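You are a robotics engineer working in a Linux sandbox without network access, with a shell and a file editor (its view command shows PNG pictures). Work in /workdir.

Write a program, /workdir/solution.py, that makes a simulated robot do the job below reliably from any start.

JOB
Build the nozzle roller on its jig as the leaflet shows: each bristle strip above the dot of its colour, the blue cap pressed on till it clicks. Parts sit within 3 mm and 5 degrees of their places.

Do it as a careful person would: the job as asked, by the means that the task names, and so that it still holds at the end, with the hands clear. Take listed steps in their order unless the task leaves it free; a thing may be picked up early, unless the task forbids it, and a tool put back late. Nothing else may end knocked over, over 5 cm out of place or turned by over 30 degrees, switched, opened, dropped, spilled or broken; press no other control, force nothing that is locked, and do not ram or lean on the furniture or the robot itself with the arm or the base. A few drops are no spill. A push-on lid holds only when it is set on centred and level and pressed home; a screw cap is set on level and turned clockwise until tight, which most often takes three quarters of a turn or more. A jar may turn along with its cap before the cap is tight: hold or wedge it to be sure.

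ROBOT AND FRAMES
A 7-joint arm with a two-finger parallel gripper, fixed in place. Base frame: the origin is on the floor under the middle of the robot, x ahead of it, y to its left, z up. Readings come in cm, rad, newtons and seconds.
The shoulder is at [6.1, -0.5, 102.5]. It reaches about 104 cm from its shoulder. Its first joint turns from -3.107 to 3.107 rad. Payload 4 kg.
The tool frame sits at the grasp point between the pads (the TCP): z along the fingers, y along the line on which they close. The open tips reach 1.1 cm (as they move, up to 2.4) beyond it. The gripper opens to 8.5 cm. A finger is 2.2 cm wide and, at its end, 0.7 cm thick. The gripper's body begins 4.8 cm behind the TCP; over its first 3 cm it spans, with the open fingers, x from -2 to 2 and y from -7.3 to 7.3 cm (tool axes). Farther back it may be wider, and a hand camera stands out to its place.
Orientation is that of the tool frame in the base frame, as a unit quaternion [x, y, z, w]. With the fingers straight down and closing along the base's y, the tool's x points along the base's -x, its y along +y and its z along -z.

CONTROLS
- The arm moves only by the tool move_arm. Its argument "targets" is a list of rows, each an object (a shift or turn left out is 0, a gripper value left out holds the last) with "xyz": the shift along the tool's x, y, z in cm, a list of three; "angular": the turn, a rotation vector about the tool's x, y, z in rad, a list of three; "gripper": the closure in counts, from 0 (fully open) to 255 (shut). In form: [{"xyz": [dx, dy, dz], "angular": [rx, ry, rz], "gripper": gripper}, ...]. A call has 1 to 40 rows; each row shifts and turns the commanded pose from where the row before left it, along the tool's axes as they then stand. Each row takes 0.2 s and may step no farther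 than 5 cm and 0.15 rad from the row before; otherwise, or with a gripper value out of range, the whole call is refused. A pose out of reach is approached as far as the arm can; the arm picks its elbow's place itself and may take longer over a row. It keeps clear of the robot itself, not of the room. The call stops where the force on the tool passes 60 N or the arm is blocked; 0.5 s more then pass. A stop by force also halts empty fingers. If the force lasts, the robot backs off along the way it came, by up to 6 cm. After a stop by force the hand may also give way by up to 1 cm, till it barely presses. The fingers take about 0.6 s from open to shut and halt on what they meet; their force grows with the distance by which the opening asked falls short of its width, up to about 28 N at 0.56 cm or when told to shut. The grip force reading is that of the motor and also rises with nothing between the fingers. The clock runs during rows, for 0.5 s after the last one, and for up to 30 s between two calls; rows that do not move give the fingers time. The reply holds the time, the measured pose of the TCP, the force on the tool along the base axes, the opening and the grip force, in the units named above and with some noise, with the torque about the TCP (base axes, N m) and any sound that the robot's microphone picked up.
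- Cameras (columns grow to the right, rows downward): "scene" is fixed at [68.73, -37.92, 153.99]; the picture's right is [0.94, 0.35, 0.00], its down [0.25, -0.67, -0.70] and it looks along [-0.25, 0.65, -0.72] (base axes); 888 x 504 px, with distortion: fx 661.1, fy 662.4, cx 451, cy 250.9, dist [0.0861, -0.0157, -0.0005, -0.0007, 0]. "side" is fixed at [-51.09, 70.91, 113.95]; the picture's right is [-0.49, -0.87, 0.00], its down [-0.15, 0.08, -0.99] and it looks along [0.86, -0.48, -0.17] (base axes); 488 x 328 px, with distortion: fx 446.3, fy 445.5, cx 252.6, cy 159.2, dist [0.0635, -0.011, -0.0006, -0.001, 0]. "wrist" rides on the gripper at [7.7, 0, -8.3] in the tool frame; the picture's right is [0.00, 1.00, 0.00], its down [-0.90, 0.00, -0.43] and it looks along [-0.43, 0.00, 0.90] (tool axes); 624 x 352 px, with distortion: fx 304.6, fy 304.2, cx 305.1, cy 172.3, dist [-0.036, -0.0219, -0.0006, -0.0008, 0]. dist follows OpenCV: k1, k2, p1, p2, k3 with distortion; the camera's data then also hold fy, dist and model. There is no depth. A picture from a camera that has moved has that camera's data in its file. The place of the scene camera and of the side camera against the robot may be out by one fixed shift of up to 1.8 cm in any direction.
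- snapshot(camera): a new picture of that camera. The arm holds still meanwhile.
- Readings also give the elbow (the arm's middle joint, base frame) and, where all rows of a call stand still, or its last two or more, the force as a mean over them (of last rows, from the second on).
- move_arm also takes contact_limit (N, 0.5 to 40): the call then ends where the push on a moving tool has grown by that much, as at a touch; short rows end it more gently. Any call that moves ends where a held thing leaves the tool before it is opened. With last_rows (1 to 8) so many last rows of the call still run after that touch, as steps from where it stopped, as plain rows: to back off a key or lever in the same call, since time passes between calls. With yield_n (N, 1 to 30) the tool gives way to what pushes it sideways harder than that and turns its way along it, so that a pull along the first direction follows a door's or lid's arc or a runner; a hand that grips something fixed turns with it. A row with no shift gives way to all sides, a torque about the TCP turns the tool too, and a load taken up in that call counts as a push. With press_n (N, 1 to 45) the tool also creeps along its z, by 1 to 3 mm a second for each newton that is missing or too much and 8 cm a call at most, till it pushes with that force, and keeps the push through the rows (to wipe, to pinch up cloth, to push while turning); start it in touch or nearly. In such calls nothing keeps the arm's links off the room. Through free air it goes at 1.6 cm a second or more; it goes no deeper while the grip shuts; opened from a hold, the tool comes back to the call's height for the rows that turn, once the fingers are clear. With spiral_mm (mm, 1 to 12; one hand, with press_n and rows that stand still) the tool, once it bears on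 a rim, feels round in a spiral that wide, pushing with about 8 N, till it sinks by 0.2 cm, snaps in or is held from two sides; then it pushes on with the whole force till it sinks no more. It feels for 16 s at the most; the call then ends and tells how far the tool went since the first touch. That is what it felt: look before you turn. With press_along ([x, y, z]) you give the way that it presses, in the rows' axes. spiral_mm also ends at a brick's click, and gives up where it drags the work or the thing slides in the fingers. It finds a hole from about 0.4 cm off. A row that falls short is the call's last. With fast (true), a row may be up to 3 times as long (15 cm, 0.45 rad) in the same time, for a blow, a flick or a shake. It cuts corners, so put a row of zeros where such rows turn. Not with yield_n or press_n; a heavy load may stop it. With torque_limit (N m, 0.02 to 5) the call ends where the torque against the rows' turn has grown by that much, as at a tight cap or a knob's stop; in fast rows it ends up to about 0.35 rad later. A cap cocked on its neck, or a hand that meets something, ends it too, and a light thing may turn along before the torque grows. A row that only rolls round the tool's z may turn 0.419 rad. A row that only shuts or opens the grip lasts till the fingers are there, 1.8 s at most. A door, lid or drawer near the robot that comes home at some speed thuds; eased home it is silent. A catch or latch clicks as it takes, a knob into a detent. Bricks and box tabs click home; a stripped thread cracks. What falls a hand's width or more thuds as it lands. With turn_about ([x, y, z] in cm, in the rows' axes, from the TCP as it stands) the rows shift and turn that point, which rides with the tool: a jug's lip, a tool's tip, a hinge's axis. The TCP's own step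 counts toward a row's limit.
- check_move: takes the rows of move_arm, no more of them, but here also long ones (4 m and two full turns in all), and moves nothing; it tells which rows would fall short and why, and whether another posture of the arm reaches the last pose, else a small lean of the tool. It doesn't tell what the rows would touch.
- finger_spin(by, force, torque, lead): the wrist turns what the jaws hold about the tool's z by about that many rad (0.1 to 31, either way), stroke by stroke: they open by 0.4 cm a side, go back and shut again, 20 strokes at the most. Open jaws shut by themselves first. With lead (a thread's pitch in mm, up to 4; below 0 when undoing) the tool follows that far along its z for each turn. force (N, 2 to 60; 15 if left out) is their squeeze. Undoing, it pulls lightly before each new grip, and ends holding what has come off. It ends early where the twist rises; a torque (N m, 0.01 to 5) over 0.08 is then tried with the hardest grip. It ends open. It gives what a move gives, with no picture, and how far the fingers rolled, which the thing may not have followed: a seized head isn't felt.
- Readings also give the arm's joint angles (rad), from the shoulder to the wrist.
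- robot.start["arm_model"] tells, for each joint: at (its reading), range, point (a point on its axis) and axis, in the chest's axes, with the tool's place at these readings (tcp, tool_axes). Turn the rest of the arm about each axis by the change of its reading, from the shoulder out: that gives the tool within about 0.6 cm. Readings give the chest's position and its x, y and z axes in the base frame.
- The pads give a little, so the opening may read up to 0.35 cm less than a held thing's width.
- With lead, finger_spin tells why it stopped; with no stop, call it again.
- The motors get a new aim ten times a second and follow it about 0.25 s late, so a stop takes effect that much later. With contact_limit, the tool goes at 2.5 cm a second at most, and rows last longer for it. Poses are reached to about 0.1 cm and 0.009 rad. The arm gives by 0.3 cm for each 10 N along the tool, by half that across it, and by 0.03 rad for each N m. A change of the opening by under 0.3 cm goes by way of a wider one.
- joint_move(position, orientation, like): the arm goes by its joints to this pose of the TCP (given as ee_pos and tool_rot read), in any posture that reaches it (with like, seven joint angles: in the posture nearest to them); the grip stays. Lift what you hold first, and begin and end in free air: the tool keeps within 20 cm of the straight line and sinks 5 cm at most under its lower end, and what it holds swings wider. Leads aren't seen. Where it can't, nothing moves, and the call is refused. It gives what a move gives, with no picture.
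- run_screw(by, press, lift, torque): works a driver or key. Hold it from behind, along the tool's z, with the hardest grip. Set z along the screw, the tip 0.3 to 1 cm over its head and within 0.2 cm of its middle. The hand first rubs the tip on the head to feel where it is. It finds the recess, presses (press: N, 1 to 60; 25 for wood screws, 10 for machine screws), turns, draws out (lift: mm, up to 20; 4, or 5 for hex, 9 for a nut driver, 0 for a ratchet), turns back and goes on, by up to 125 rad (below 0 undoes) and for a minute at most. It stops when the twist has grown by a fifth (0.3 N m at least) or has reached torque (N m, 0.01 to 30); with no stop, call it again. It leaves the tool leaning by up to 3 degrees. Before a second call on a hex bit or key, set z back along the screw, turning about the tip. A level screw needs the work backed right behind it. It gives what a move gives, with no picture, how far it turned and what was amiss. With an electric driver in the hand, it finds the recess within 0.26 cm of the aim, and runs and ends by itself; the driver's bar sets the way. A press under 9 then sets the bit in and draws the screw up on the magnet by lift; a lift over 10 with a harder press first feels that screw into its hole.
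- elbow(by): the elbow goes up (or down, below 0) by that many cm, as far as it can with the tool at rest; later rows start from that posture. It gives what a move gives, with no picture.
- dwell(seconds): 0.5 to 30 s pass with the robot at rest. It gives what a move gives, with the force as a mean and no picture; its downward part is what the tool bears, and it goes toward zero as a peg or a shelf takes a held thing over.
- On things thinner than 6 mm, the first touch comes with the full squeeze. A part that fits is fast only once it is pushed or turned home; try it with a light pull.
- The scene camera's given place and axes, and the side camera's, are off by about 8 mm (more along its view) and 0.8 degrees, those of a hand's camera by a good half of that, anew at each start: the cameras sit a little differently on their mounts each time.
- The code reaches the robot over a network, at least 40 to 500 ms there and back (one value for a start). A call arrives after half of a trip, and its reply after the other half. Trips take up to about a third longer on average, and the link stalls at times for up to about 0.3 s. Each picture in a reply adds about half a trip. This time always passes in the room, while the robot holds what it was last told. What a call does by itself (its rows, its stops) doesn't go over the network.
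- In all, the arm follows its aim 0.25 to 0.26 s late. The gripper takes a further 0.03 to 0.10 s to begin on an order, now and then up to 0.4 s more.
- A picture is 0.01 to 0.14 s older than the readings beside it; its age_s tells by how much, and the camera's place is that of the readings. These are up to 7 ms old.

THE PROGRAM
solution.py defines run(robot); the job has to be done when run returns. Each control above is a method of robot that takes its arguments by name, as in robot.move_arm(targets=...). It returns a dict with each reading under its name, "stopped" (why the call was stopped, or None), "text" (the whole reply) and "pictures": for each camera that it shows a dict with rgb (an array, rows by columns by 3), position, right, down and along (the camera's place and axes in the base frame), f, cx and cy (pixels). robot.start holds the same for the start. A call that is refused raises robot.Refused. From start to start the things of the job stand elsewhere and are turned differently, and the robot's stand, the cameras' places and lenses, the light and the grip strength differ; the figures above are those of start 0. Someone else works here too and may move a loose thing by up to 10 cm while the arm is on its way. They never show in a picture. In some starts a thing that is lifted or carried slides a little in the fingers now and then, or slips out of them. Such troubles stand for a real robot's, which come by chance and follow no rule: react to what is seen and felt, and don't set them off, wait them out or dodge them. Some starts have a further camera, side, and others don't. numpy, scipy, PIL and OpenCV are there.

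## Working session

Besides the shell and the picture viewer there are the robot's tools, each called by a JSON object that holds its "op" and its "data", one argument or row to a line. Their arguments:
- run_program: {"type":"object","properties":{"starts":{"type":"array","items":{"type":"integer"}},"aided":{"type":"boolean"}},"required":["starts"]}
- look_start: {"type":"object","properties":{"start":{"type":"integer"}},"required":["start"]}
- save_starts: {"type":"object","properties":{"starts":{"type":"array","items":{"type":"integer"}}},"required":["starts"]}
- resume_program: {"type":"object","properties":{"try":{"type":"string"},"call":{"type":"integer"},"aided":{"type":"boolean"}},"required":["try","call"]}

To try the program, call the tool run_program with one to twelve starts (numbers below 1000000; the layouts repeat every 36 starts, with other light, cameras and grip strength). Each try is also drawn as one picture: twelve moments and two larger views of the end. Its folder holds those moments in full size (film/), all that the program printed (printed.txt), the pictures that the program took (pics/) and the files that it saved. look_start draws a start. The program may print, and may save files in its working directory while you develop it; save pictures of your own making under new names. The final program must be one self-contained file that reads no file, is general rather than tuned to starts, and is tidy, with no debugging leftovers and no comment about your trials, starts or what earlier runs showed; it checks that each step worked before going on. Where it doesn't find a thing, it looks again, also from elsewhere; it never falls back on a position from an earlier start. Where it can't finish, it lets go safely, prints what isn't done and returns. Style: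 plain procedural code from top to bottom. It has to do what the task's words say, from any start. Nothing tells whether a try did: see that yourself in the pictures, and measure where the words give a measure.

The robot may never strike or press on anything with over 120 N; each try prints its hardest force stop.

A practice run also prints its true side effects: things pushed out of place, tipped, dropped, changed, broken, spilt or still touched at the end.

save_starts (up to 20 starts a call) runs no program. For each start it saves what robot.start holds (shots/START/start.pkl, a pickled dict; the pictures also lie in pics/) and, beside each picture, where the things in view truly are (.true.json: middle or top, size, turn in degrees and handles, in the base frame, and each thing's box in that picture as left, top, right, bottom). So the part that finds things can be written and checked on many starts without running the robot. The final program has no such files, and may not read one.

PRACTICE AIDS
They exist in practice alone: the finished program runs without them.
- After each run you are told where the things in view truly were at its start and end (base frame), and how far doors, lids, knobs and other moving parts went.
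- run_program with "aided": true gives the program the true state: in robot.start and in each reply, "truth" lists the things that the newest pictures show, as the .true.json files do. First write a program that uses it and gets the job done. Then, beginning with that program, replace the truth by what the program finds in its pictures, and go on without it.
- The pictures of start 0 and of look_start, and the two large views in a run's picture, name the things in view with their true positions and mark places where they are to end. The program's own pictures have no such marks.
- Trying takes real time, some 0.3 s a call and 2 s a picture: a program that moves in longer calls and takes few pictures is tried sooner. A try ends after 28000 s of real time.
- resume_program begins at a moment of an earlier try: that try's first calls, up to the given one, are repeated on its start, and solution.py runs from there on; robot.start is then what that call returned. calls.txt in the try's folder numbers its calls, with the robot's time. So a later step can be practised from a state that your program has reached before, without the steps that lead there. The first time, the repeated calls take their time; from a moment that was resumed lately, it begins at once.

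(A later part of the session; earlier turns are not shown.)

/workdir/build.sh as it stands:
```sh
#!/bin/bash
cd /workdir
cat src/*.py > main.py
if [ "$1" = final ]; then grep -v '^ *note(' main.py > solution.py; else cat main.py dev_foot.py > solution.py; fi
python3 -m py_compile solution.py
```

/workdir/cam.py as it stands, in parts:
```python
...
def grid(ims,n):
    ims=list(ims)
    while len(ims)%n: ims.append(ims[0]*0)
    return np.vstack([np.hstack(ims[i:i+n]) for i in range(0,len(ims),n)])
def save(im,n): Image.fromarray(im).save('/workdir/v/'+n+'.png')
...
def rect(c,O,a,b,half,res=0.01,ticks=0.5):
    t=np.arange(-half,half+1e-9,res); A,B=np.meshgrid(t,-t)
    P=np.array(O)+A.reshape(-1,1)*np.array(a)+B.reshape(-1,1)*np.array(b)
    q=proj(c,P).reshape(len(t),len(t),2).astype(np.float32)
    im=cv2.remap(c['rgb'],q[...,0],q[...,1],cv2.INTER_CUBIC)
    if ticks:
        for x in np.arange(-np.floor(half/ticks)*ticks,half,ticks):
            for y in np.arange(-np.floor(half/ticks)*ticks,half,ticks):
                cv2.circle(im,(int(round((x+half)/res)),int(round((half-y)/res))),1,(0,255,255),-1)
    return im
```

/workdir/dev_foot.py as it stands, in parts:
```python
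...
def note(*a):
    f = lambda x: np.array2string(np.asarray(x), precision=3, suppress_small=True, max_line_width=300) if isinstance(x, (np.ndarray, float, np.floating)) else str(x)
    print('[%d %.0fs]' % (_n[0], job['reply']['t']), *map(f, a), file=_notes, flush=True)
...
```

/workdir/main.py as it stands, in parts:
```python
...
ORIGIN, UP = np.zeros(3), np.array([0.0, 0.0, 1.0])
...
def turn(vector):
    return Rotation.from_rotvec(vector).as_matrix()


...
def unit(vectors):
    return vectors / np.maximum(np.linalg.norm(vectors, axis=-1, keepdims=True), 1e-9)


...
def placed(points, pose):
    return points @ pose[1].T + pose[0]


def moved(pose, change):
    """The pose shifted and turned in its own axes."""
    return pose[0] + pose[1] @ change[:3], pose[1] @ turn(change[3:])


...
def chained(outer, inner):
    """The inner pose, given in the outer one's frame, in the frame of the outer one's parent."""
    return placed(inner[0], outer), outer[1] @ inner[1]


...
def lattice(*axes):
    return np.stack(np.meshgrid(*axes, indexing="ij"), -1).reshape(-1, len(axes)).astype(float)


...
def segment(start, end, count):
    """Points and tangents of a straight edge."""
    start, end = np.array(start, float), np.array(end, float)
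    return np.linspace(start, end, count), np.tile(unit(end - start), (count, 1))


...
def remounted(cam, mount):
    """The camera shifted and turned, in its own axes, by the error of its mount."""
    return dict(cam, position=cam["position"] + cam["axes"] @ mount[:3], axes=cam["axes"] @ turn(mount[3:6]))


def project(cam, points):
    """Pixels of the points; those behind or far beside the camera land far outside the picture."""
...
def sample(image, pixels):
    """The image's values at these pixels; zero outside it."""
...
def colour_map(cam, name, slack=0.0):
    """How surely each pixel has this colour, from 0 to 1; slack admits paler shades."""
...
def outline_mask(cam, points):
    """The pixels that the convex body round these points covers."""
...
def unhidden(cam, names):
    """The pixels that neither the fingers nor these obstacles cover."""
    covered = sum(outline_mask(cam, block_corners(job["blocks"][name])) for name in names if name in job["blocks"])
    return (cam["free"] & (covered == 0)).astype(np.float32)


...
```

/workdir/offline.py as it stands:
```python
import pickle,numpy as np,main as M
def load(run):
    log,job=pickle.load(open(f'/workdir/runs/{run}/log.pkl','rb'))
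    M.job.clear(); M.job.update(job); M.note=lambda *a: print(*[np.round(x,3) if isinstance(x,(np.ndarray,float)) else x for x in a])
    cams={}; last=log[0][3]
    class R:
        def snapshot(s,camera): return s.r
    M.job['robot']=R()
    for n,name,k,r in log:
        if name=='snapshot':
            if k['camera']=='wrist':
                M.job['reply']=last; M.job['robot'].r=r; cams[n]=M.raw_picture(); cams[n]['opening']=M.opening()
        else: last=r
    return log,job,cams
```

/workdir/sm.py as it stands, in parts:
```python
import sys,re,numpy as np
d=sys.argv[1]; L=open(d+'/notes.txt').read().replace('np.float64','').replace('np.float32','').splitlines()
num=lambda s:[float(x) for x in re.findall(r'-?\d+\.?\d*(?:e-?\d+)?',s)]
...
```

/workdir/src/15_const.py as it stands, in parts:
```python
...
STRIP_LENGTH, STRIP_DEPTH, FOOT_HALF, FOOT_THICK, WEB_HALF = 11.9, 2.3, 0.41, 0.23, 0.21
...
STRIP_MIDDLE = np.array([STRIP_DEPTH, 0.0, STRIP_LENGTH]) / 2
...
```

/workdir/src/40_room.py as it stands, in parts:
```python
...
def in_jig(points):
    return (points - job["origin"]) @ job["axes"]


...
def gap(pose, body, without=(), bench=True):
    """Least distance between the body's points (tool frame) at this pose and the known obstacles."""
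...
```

View /workdir/v/a.png

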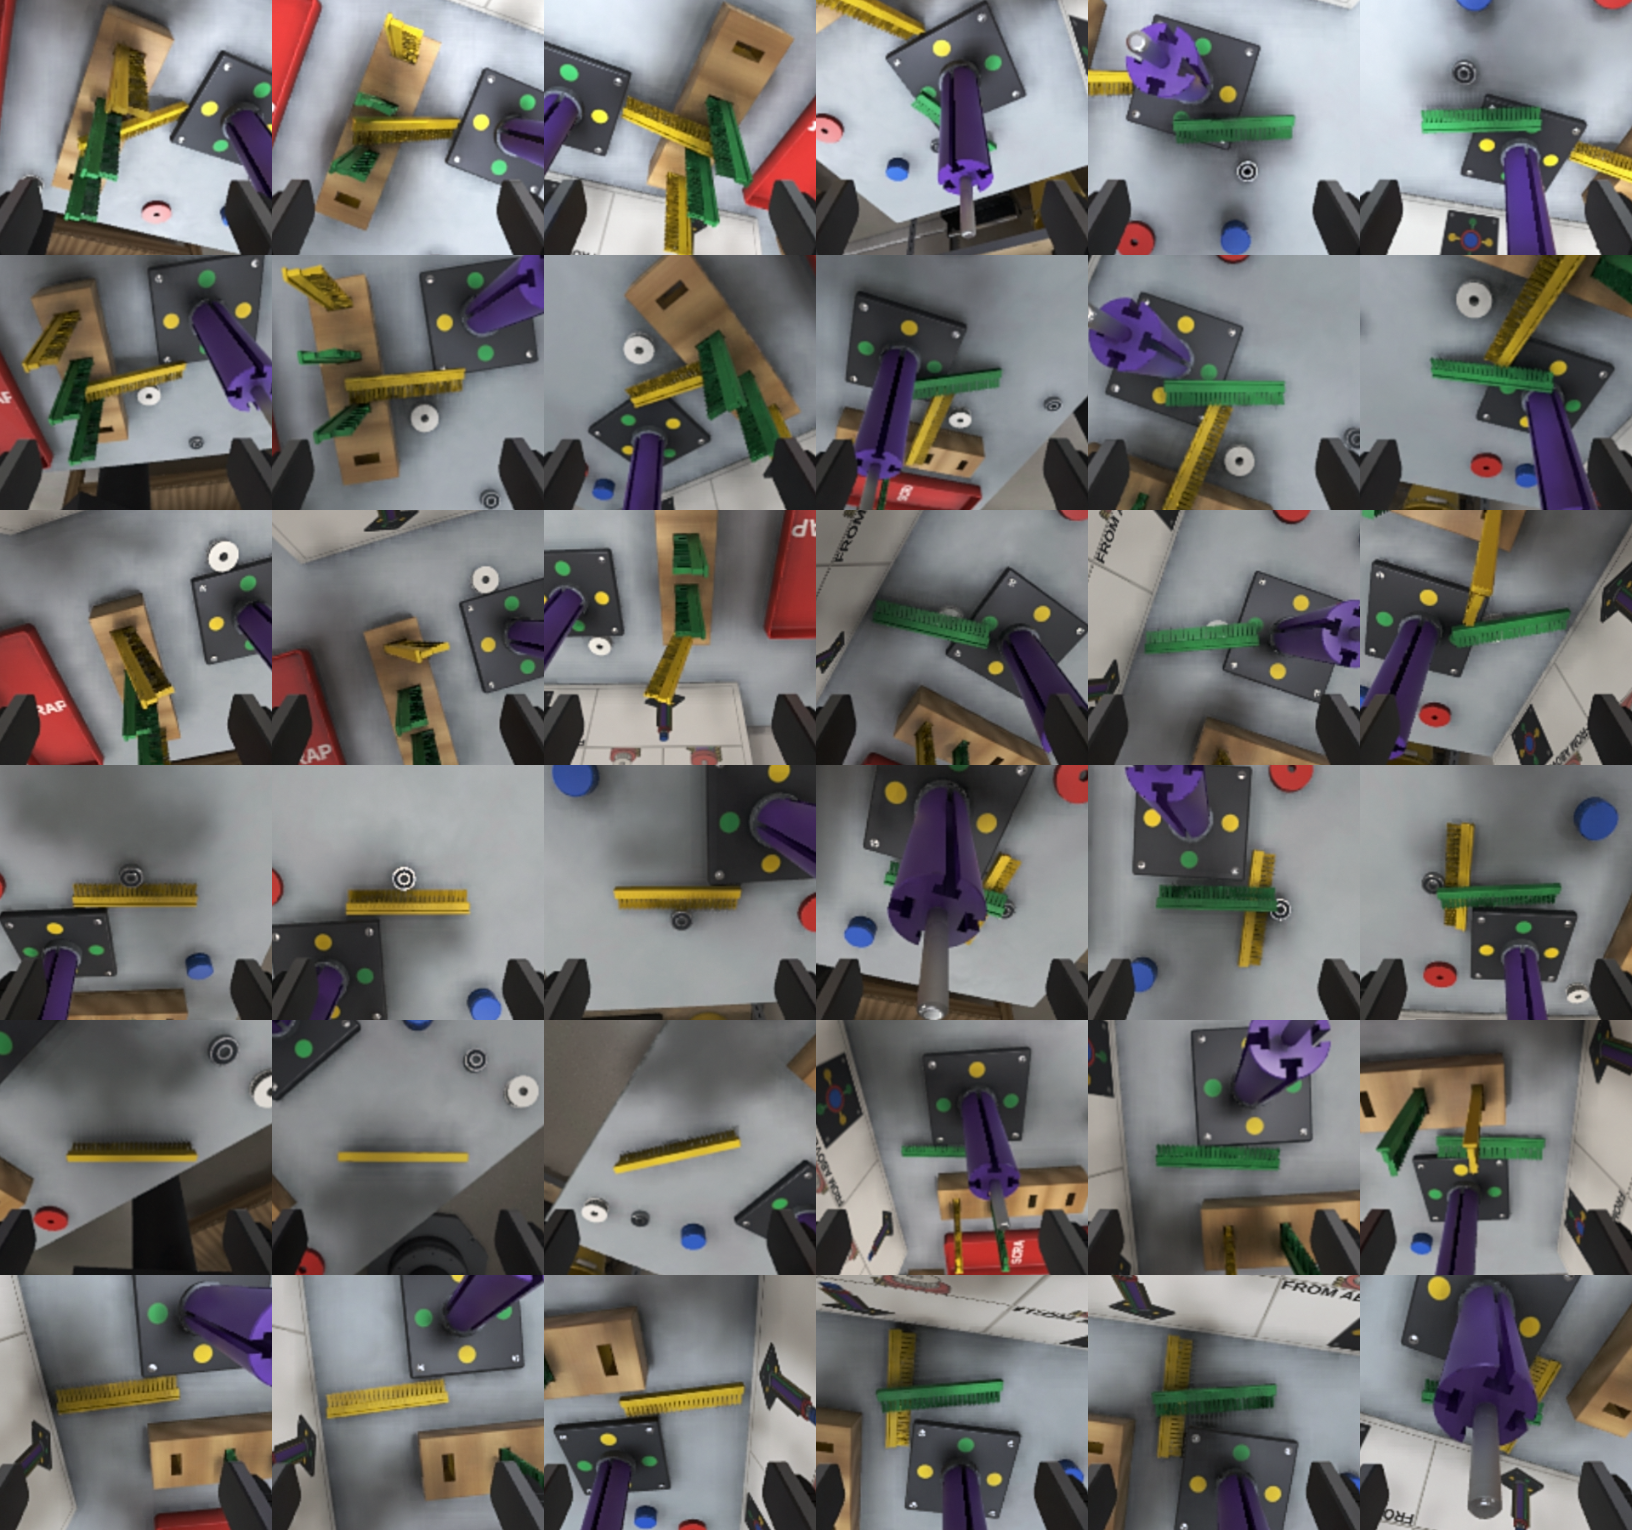

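```bash
cd /workdir && cat >> src/85_fallen.py <<'E'


def strip_cover(cam, pose, pixels, blur):
    """How much of each pixel the strip covers at this pose."""
    outside = []
    for depth, half in ((FOOT_THICK, FOOT_HALF), (STRIP_DEPTH, WEB_HALF)):
        corners = project(cam, placed(lattice((0, depth), (-half, half), (0, STRIP_LENGTH)), pose))
        hull = corners[cv2.convexHull(corners.astype(np.float32), returnPoints=False)[:, 0]]
        normals = unit(np.roll(hull, -1, 0) - hull)[:, ::-1] * [1, -1]
        outside.append(np.max(pixels @ normals.T - np.sum(hull * normals, 1), 1))
    return 0.5 - 0.5 * np.tanh(np.min(outside, 0) / blur)


def fit_silhouette(cams, colour, start, pivot, spread):
    """Pulls the strip from the start pose onto the pixels of its colour; returns the pose and how well they agree."""
    change, box = np.zeros(6), lattice((-1, 1), (-1, 1), (-1, 1))
    maps = [cv2.morphologyEx(colour_map(cam, colour), cv2.MORPH_CLOSE, np.ones((4, 4))) for cam in cams]

    def pose(change):
        return chained(moved(chained(start, (pivot, np.eye(3))), change), (-pivot, np.eye(3)))

    for margin, blur, stride in ((2.5, 5.0, 13), (1.0, 2.0, 5), (0.5, 0.8, 2)):
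        around = placed(STRIP_MIDDLE + box * (STRIP_MIDDLE + [0, FOOT_HALF, 0] + margin), pose(change))
        pixels = [np.argwhere(outline_mask(cam, around) * cam["free"])[::stride, ::-1] for cam in cams]
        seen = np.concatenate([sample(cv2.GaussianBlur(weights, (0, 0), 0.85 * blur - 0.4), where)
                               for weights, where in zip(maps, pixels)])

        def cover(change):
            return np.concatenate([strip_cover(cam, pose(change), where, blur) for cam, where in zip(cams, pixels)])

        change = least_squares(lambda change: np.append(cover(change) - seen, change / spread), change,
                               x_scale=spread, ftol=1e-4, max_nfev=20).x
    return pose(change), np.minimum(cover(change), seen).sum() / (np.maximum(cover(change), seen).sum() + 20)


def ribbing(cams, strip):
    """How much more ribbed the strip looks where its bristles should be than where its foot should be."""
    lines = lattice((0.3, 0.5, 1.6, 1.9), [0], np.arange(0.5, STRIP_LENGTH - 0.5, 0.15))
    total = 0
    for cam in cams:
        pixels = project(cam, placed(lines, strip)).reshape(2, 2, -1, 2)
        steps = np.abs(np.diff(sample(np.log(cam["rgb"].max(2) + 10), pixels)))
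        clear = sample(cam["free"], pixels).min((0, 1))[1:] > 0.9
        total += np.sum(np.minimum(steps, 0.15) * clear, 2).mean(1) @ [-1, 1] / len(clear)
    return total / len(cams)


def unblocked(cam, strip):
    """The picture with whatever stands between the camera and the strip left out of its free pixels."""
    rays = np.linspace(placed(segment((1.15, 0, 0), (1.15, 0, STRIP_LENGTH), 12)[0], strip), cam["position"], 40)[2:]
    names = [name for name in job["blocks"] if name.startswith("strip") or name in ("core", "shaft", "rack", "leaflet")
             and gap((ORIGIN, np.eye(3)), rays.reshape(-1, 3), set(job["blocks"]) - {name}, bench=False) < 0.8 * (name != "rack")]
    return dict(cam, free=cv2.erode(unhidden(cam, names), np.ones((5, 5))) > 0)


def fallen_pose(cams, colour, guess):
    """The strip's pose from pictures all round, whichever side it lies on, and how well it shows."""
    spread = np.array([2, 2, 2, 0.5, 0.5, 0.5])
    for rolls in ((0,), (0, 1, 2, 3)):
        views = [unblocked(cam, guess) for cam in cams]
        fits = [fit_silhouette(views, colour, rolled(guess, roll * np.pi / 2), STRIP_MIDDLE, spread) for roll in rolls]
        guess, match = max(fits, key=lambda fit: fit[1] + 2 * ribbing(views, fit[0]))
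        note("fallen", [(round(m, 3), round(ribbing(views, p), 3)) for p, m in fits], in_jig(placed(STRIP_MIDDLE, guess)), guess[1][2])
    return guess, match


def rolled(strip, angle):
    """The strip turned about its length."""
    return chained(strip, (STRIP_MIDDLE - turn(angle * UP) @ STRIP_MIDDLE, turn(angle * UP)))
E
./build.sh; cat > u34.py <<'E'
from offline import *
import cam as C, cv2, sys, glob, time
ims=[]
for d in sorted(glob.glob('runs/021*')):
    log,job,cams=load(d[5:])
    for colour,n,k,s,s2,blocks in job.get('fallen',[]):
        M.job['blocks']=blocks; cs=[M.remounted(cams[m],job['mount']) for m in sorted(cams) if m<=n][-3-k:]
        t=time.time(); p,match=M.fallen_pose(cs[-3:],colour,s2); 
        tr=[t_ for t_ in log[n][3]['truth'] if colour in t_['name'] and 'strip' in t_['name']] if isinstance(log[n][3].get('truth'),list) else []
        mid=M.placed(M.STRIP_MIDDLE,p)
        print(d[5:],colour,'%.1fs'%(time.time()-t),min([np.array(x['centre'])-mid for x in tr],key=np.linalg.norm).round(2) if tr else None)
        for c in cs[-3:]:
            im=np.clip(c['rgb']*(0.5+0.5*M.unblocked(c,p)['free'][...,None]),0,255).astype(np.uint8)
            u,v=np.round(M.project(c,mid)).astype(int); im=cv2.copyMakeBorder(im,200,200,200,200,0)[v+120:v+280,u+110:u+290]; im=cv2.resize(im,None,fx=1.6,fy=1.6,interpolation=cv2.INTER_CUBIC)
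            for (dp,h),col in (((0.23,.41),(255,0,0)),((2.3,.21),(0,255,255))):
                q=(M.project(c,M.placed(M.lattice((0,dp),(-h,h),(0,11.9)),p))-[u-90.5,v-80.5])*1.6
                cv2.polylines(im,[cv2.convexHull(np.round(q*16).astype(np.int32))],True,col,1,cv2.LINE_AA,4)
            ims.append(im)
C.save(C.grid(ims,6),'a')
E
rm -f v/a.png; python3 u34.py 2>&1 | sed 's/np.float64//g; s/np.float32//g'
```

```text
fallen [((0.883), (-0.026))] [-3.215 10.342  3.768] [ 0.464  0.664 -0.586]
fallen [((0.884), (-0.026)), ((0.662), (0.003)), ((0.888), (0.029)), ((0.674), (-0.006))] [-3.341 10.315  3.934] [-0.45  -0.665 -0.597]
021_start10 yellow 2.8s [ 0.03  0.08 -0.12]
fallen [((0.882), (-0.033))] [-3.123 -5.215  1.733] [0.365 0.931 0.004]
fallen [((0.881), (-0.033)), ((0.583), (0.012)), ((0.887), (0.035)), ((0.574), (-0.008))] [-3.158 -5.272  1.722] [-0.134 -0.991  0.007]
021_start10 green 3.9s [-0.02 -0.03 -0.2 ]
fallen [((0.873), (0.042))] [-5.577  8.449  3.436] [-0.391  0.864  0.317]
fallen [((0.873), (0.042)), ((0.673), (0.029)), ((0.874), (-0.041)), ((0.681), (-0.034))] [-5.579  8.432  3.437] [-0.391  0.862  0.322]
021_start13 yellow 3.1s [ 0.06 -0.05 -0.21]
fallen [((0.884), (0.041))] [-6.055  1.303  2.021] [0.183 0.958 0.22 ]
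fallen [((0.884), (0.041)), ((0.687), (-0.034)), ((0.86), (-0.039)), ((0.881), (0.036))] [-6.056  1.303  2.021] [0.184 0.958 0.22 ]
021_start13 green 3.0s [-0.03 -0.06 -0.2 ]
fallen [((0.874), (0.004))] [ 2.324 12.494  8.342] [-0.235  0.219 -0.947]
fallen [((0.842), (0.019)), ((0.808), (0.018)), ((0.796), (-0.013)), ((0.843), (0.02))] [ 2.948 12.265  8.36 ] [-0.239  0.024 -0.971]
021_start18 yellow 3.9s [0.13 0.05 0.16]
fallen [((0.911), (-0.033))] [8.419 3.167 1.53 ] [ 0.178  0.967 -0.181]
fallen [((0.912), (-0.033)), ((0.601), (0.022)), ((0.901), (0.037)), ((0.595), (-0.016))] [8.445 3.098 1.655] [-0.213 -0.96  -0.181]
021_start18 green 3.7s [ 0.17  0.28 -0.23]
fallen [((0.854), (-0.053))] [-8.331 -6.773  0.392] [-0.152  0.988  0.007]
fallen [((0.854), (-0.052)), ((0.7), (-0.03)), ((0.861), (0.058)), ((0.703), (0.03))] [-8.314 -6.859  0.286] [ 0.186 -0.983  0.007]
021_start20 yellow 4.4s [ 0.01 -0.06  0.04]
fallen [((0.903), (-0.034))] [-7.371 -2.897  0.91 ] [ 0.258  0.96  -0.105]
fallen [((0.902), (-0.035)), ((0.895), (0.035)), ((0.894), (0.035)), ((0.902), (-0.035))] [-7.307 -2.862  1.059] [-0.257 -0.961 -0.103]
021_start20 green 2.8s [-0.08  0.1  -0.13]
fallen [((0.516), (0.009))] [-17.135  -0.978   1.576] [-0.609  0.793 -0.022]
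fallen [((0.697), (0.033)), ((0.702), (-0.023)), ((0.701), (-0.024)), ((0.698), (0.034))] [-17.334  -0.75    1.292] [-1.    -0.002 -0.007]
021_start22 yellow 5.7s [-0.01  0.07 -0.06]
fallen [((0.892), (-0.025))] [3.617 6.624 1.304] [-0.567  0.823 -0.013]
fallen [((0.893), (-0.026)), ((0.892), (-0.025)), ((0.897), (0.029)), ((0.897), (0.029))] [3.603 6.511 1.166] [ 0.582 -0.813 -0.014]
021_start22 green 2.7s [ 0.02  0.03 -0.13]
fallen [((0.855), (-0.066))] [7.948 7.24  0.375] [ 0.371  0.929 -0.003]
fallen [((0.855), (-0.066)), ((0.814), (0.073)), ((0.844), (0.069)), ((0.809), (-0.068))] [7.933 7.159 0.545] [-0.4   -0.917 -0.004]
021_start8 yellow 5.0s [ 0.02 -0.04 -0.23]
fallen [((0.906), (-0.032))] [8.318 3.156 0.522] [ 0.381  0.923 -0.043]
fallen [((0.906), (-0.032)), ((0.889), (0.03)), ((0.905), (0.034)), ((0.881), (-0.031))] [8.236 3.13  0.647] [-0.357 -0.933 -0.051]
021_start8 green 3.4s [0.06 0.   0.17]
```

View /workdir/v/a.png

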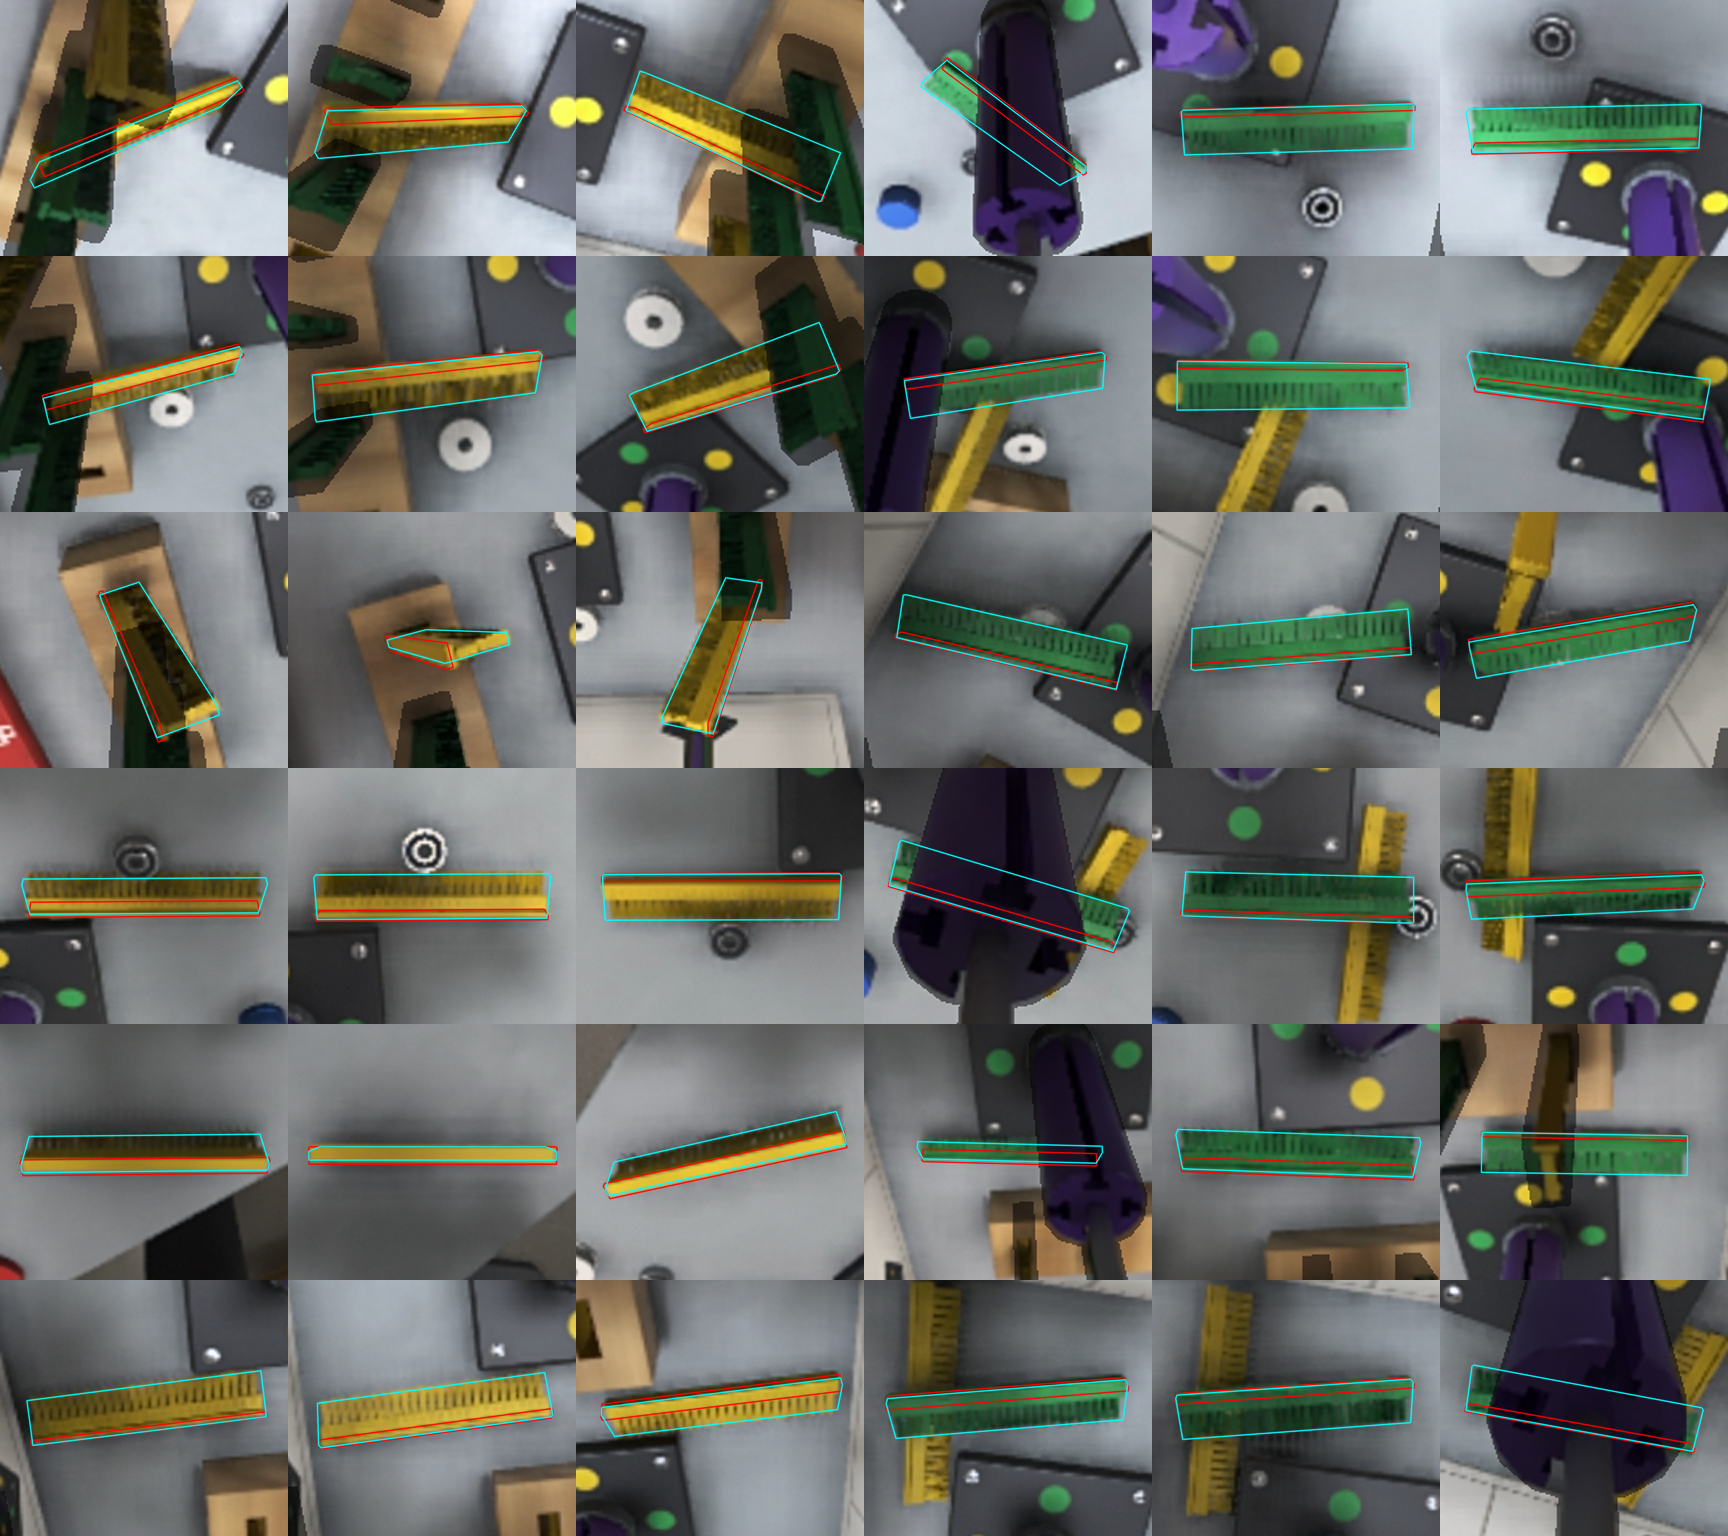

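```bash
cd /workdir && cat > u35.py <<'E'
from offline import *
import cv2, sys, glob, time
from multiprocessing import Pool
data=[]
for d in sorted(glob.glob('runs/021*')):
    log,job,cams=load(d[5:])
    for colour,n,k,s,s2,blocks in job.get('fallen',[]):
        M.job['blocks']=blocks; M.note=lambda *a:0; cs=[M.remounted(cams[m],job['mount']) for m in sorted(cams) if m<=n][-3:]
        p,_=M.fallen_pose(cs,colour,s2); mid=M.placed(M.STRIP_MIDDLE,p)
        tr=min([np.array(x['centre']) for x in log[n][3]['truth'] if colour in x['name'] and 'strip' in x['name']],key=lambda c:np.linalg.norm(c-mid))
        data.append((colour,[M.unblocked(c,p) for c in cs],p,tr))
pickle.dump(data,open('v/fallen.pkl','wb'))
E
python3 u35.py; nproc; cat > u36.py <<'E'
import pickle,numpy as np,main as M,cv2
from multiprocessing import Pool
data=pickle.load(open('v/fallen.pkl','rb'))
def go(a):
    half,depth,bleed=a
    def cover(cam,pose,pixels,blur):
        outside=[]
        for pts in (M.lattice((0,.23),(-.41,.41),(0,11.9)),np.vstack([M.lattice([0],(-.21,.21),(0,11.9)),M.lattice([depth],(-half,half),(0,11.9))])):
            corners = M.project(cam, M.placed(pts, pose))
            hull = corners[cv2.convexHull(corners.astype(np.float32), returnPoints=False)[:, 0]]
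            normals = M.unit(np.roll(hull, -1, 0) - hull)[:, ::-1] * [1, -1]
            outside.append(np.max(pixels @ normals.T - np.sum(hull * normals, 1), 1))
        return 0.5 - 0.5 * np.tanh((np.min(outside, 0)-bleed) / blur)
    M.strip_cover=cover; out=[]
    for colour,cs,p,tr in data:
        q,m=M.fit_silhouette(cs,colour,p,M.STRIP_MIDDLE,np.array([2,2,2,.5,.5,.5]))
        out.append((m,*(tr-M.placed(M.STRIP_MIDDLE,q)),q[1][2,0]))
    out=np.array(out); return f'{a} iou {out[:,0].mean():.4f} dz {out[:,3].mean():.2f}±{out[:,3].std():.2f} dxy {np.hypot(out[:,1],out[:,2]).mean():.2f} roll {out[:,4].round(2)}'
with Pool(4) as p:
    for r in p.map(go,[(h,d,b) for h in (.21,.33,.45) for d in (2.2,2.3) for b in (0,.4,.8)]): print(r)
E
OMP_NUM_THREADS=1 python3 u36.py
```

```text
2
(0.21, 2.2, 0) iou 0.8712 dz -0.10±0.13 dxy 0.09 roll [-0.42 -0.2  -0.33  0.17 -0.25 -0.16  0.11 -0.23 -1.    0.55 -0.35 -0.25]
(0.21, 2.2, 0.4) iou 0.8629 dz -0.08±0.15 dxy 0.10 roll [-0.45 -0.15 -0.4   0.19 -0.24 -0.21  0.19 -0.27 -1.    0.61 -0.41 -0.34]
(0.21, 2.2, 0.8) iou 0.8518 dz -0.06±0.17 dxy 0.12 roll [-0.48 -0.05 -0.45  0.22 -0.24 -0.27  0.27 -0.31 -1.    0.64 -0.43 -0.41]
(0.21, 2.3, 0) iou 0.8644 dz -0.10±0.14 dxy 0.10 roll [-0.45 -0.14 -0.39  0.18 -0.24 -0.21  0.19 -0.26 -1.    0.58 -0.4  -0.36]
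(0.21, 2.3, 0.4) iou 0.8526 dz -0.07±0.16 dxy 0.12 roll [-0.48 -0.03 -0.45  0.22 -0.23 -0.27  0.26 -0.3  -1.    0.63 -0.43 -0.42]
(0.21, 2.3, 0.8) iou 0.8393 dz -0.05±0.17 dxy 0.12 roll [-0.49  0.05 -0.49  0.27 -0.23 -0.32  0.33 -0.35 -1.    0.66 -0.45 -0.47]
(0.33, 2.2, 0) iou 0.8650 dz -0.08±0.15 dxy 0.11 roll [-0.47 -0.22 -0.43  0.22 -0.24 -0.21  0.22 -0.29 -1.    0.62 -0.41 -0.35]
(0.33, 2.2, 0.4) iou 0.8561 dz -0.07±0.17 dxy 0.11 roll [-0.49 -0.14 -0.48  0.26 -0.23 -0.27  0.29 -0.33 -1.    0.66 -0.43 -0.42]
(0.33, 2.2, 0.8) iou 0.8445 dz -0.04±0.19 dxy 0.13 roll [-0.51  0.01 -0.49  0.31 -0.23 -0.34  0.37 -0.38 -0.99  0.69 -0.47 -0.48]
(0.33, 2.3, 0) iou 0.8575 dz -0.08±0.15 dxy 0.11 roll [-0.49 -0.08 -0.47  0.26 -0.23 -0.27  0.28 -0.32 -1.    0.64 -0.43 -0.44]
(0.33, 2.3, 0.4) iou 0.8449 dz -0.06±0.17 dxy 0.12 roll [-0.5   0.05 -0.49  0.31 -0.22 -0.33  0.36 -0.37 -0.99  0.68 -0.46 -0.49]
(0.33, 2.3, 0.8) iou 0.8315 dz -0.03±0.18 dxy 0.13 roll [-0.53  0.05 -0.52  0.36 -0.22 -0.37  0.38 -0.41 -0.99  0.71 -0.51 -0.53]
(0.45, 2.2, 0) iou 0.8584 dz -0.07±0.17 dxy 0.12 roll [-0.5  -0.3  -0.49  0.31 -0.23 -0.25  0.33 -0.36 -0.99  0.67 -0.44 -0.44]
(0.45, 2.2, 0.4) iou 0.8483 dz -0.06±0.18 dxy 0.12 roll [-0.53 -0.39 -0.49  0.36 -0.22 -0.31  0.39 -0.4  -0.99  0.7  -0.49 -0.51]
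(0.45, 2.2, 0.8) iou 0.8362 dz -0.05±0.20 dxy 0.14 roll [-0.55  0.05 -0.54  0.41 -0.22 -0.39  0.39 -0.45 -0.99  0.73 -0.53 -0.55]
(0.45, 2.3, 0) iou 0.8493 dz -0.07±0.17 dxy 0.13 roll [-0.52  0.   -0.49  0.35 -0.22 -0.32  0.38 -0.39 -0.99  0.69 -0.47 -0.51]
(0.45, 2.3, 0.4) iou 0.8368 dz -0.05±0.19 dxy 0.15 roll [-0.54  0.05 -0.53  0.4  -0.21 -0.38  0.38 -0.44 -0.99  0.72 -0.52 -0.55]
(0.45, 2.3, 0.8) iou 0.8235 dz -0.02±0.20 dxy 0.16 roll [-0.56  0.04 -0.58  0.44 -0.22 -0.41  0.39 -0.48 -0.99  0.75 -0.56 -0.6 ]
```

```bash
cd /workdir && sed -i 's/half,depth,bleed=a/half,depth,bleed,slack=a; M.colour_map=lambda c,n: CM(c,n,slack if n=="yellow" else 0)/; s/^def go/CM=M.colour_map\ndef go/; s/\[(h,d,b) for.*\]): print/[(h,d,b,s) for s in (0,.15) for h in (.08,.21) for d in (2.0,2.15) for b in (0,.5)]): print/; s/Pool(4)/Pool(2)/' u36.py; OMP_NUM_THREADS=1 python3 u36.py
```

```text
(0.08, 2.0, 0, 0) iou 0.8579 dz -0.12±0.12 dxy 0.16 roll [-0.29 -0.22 -0.16  0.11 -0.26 -0.06 -0.03  0.06 -1.    0.39 -0.2  -0.08]
(0.08, 2.0, 0.5, 0) iou 0.8642 dz -0.11±0.12 dxy 0.17 roll [-0.33 -0.21 -0.19  0.14 -0.25 -0.09  0.01 -0.15 -1.    0.46 -0.26 -0.08]
(0.08, 2.15, 0, 0) iou 0.8747 dz -0.13±0.11 dxy 0.12 roll [-0.33 -0.21 -0.19  0.13 -0.25 -0.1   0.01 -0.16 -1.    0.47 -0.27 -0.11]
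(0.08, 2.15, 0.5, 0) iou 0.8697 dz -0.10±0.14 dxy 0.13 roll [-0.38 -0.18 -0.28  0.15 -0.25 -0.15  0.09 -0.2  -1.    0.53 -0.35 -0.19]
(0.21, 2.0, 0, 0) iou 0.8599 dz -0.11±0.12 dxy 0.14 roll [-0.34 -0.22 -0.22  0.15 -0.25 -0.08 -0.01 -0.18 -1.    0.44 -0.25 -0.13]
(0.21, 2.0, 0.5, 0) iou 0.8631 dz -0.09±0.13 dxy 0.16 roll [-0.39 -0.22 -0.29  0.17 -0.25 -0.12  0.07 -0.22 -1.    0.51 -0.33 -0.16]
(0.21, 2.15, 0, 0) iou 0.8717 dz -0.10±0.12 dxy 0.11 roll [-0.4  -0.21 -0.3   0.17 -0.25 -0.13  0.07 -0.22 -1.    0.52 -0.35 -0.2 ]
(0.21, 2.15, 0.5, 0) iou 0.8640 dz -0.08±0.16 dxy 0.12 roll [-0.45 -0.17 -0.39  0.19 -0.24 -0.2   0.18 -0.26 -1.    0.6  -0.4  -0.3 ]
(0.08, 2.0, 0, 0.15) iou 0.8585 dz -0.14±0.11 dxy 0.16 roll [-0.22 -0.22 -0.12  0.11 -0.26 -0.06 -0.05  0.06 -1.    0.39 -0.12 -0.08]
(0.08, 2.0, 0.5, 0.15) iou 0.8739 dz -0.12±0.11 dxy 0.17 roll [-0.25 -0.21 -0.14  0.14 -0.25 -0.09 -0.04 -0.15 -1.    0.46 -0.16 -0.08]
(0.08, 2.15, 0, 0.15) iou 0.8883 dz -0.15±0.09 dxy 0.12 roll [-0.25 -0.21 -0.14  0.13 -0.25 -0.1  -0.06 -0.16 -1.    0.47 -0.18 -0.11]
(0.08, 2.15, 0.5, 0.15) iou 0.8920 dz -0.13±0.12 dxy 0.12 roll [-0.29 -0.18 -0.15  0.15 -0.25 -0.15 -0.02 -0.2  -1.    0.53 -0.24 -0.19]
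(0.21, 2.0, 0, 0.15) iou 0.8657 dz -0.12±0.11 dxy 0.14 roll [-0.27 -0.22 -0.16  0.15 -0.26 -0.08 -0.05 -0.18 -1.    0.44 -0.16 -0.13]
(0.21, 2.0, 0.5, 0.15) iou 0.8774 dz -0.11±0.12 dxy 0.15 roll [-0.3  -0.22 -0.18  0.17 -0.25 -0.12 -0.04 -0.22 -1.    0.51 -0.22 -0.16]
(0.21, 2.15, 0, 0.15) iou 0.8893 dz -0.13±0.11 dxy 0.10 roll [-0.3  -0.21 -0.18  0.17 -0.25 -0.13 -0.04 -0.22 -1.    0.52 -0.23 -0.2 ]
(0.21, 2.15, 0.5, 0.15) iou 0.8881 dz -0.11±0.14 dxy 0.11 roll [-0.35 -0.17 -0.22  0.19 -0.25 -0.2   0.02 -0.26 -1.    0.6  -0.29 -0.3 ]
```

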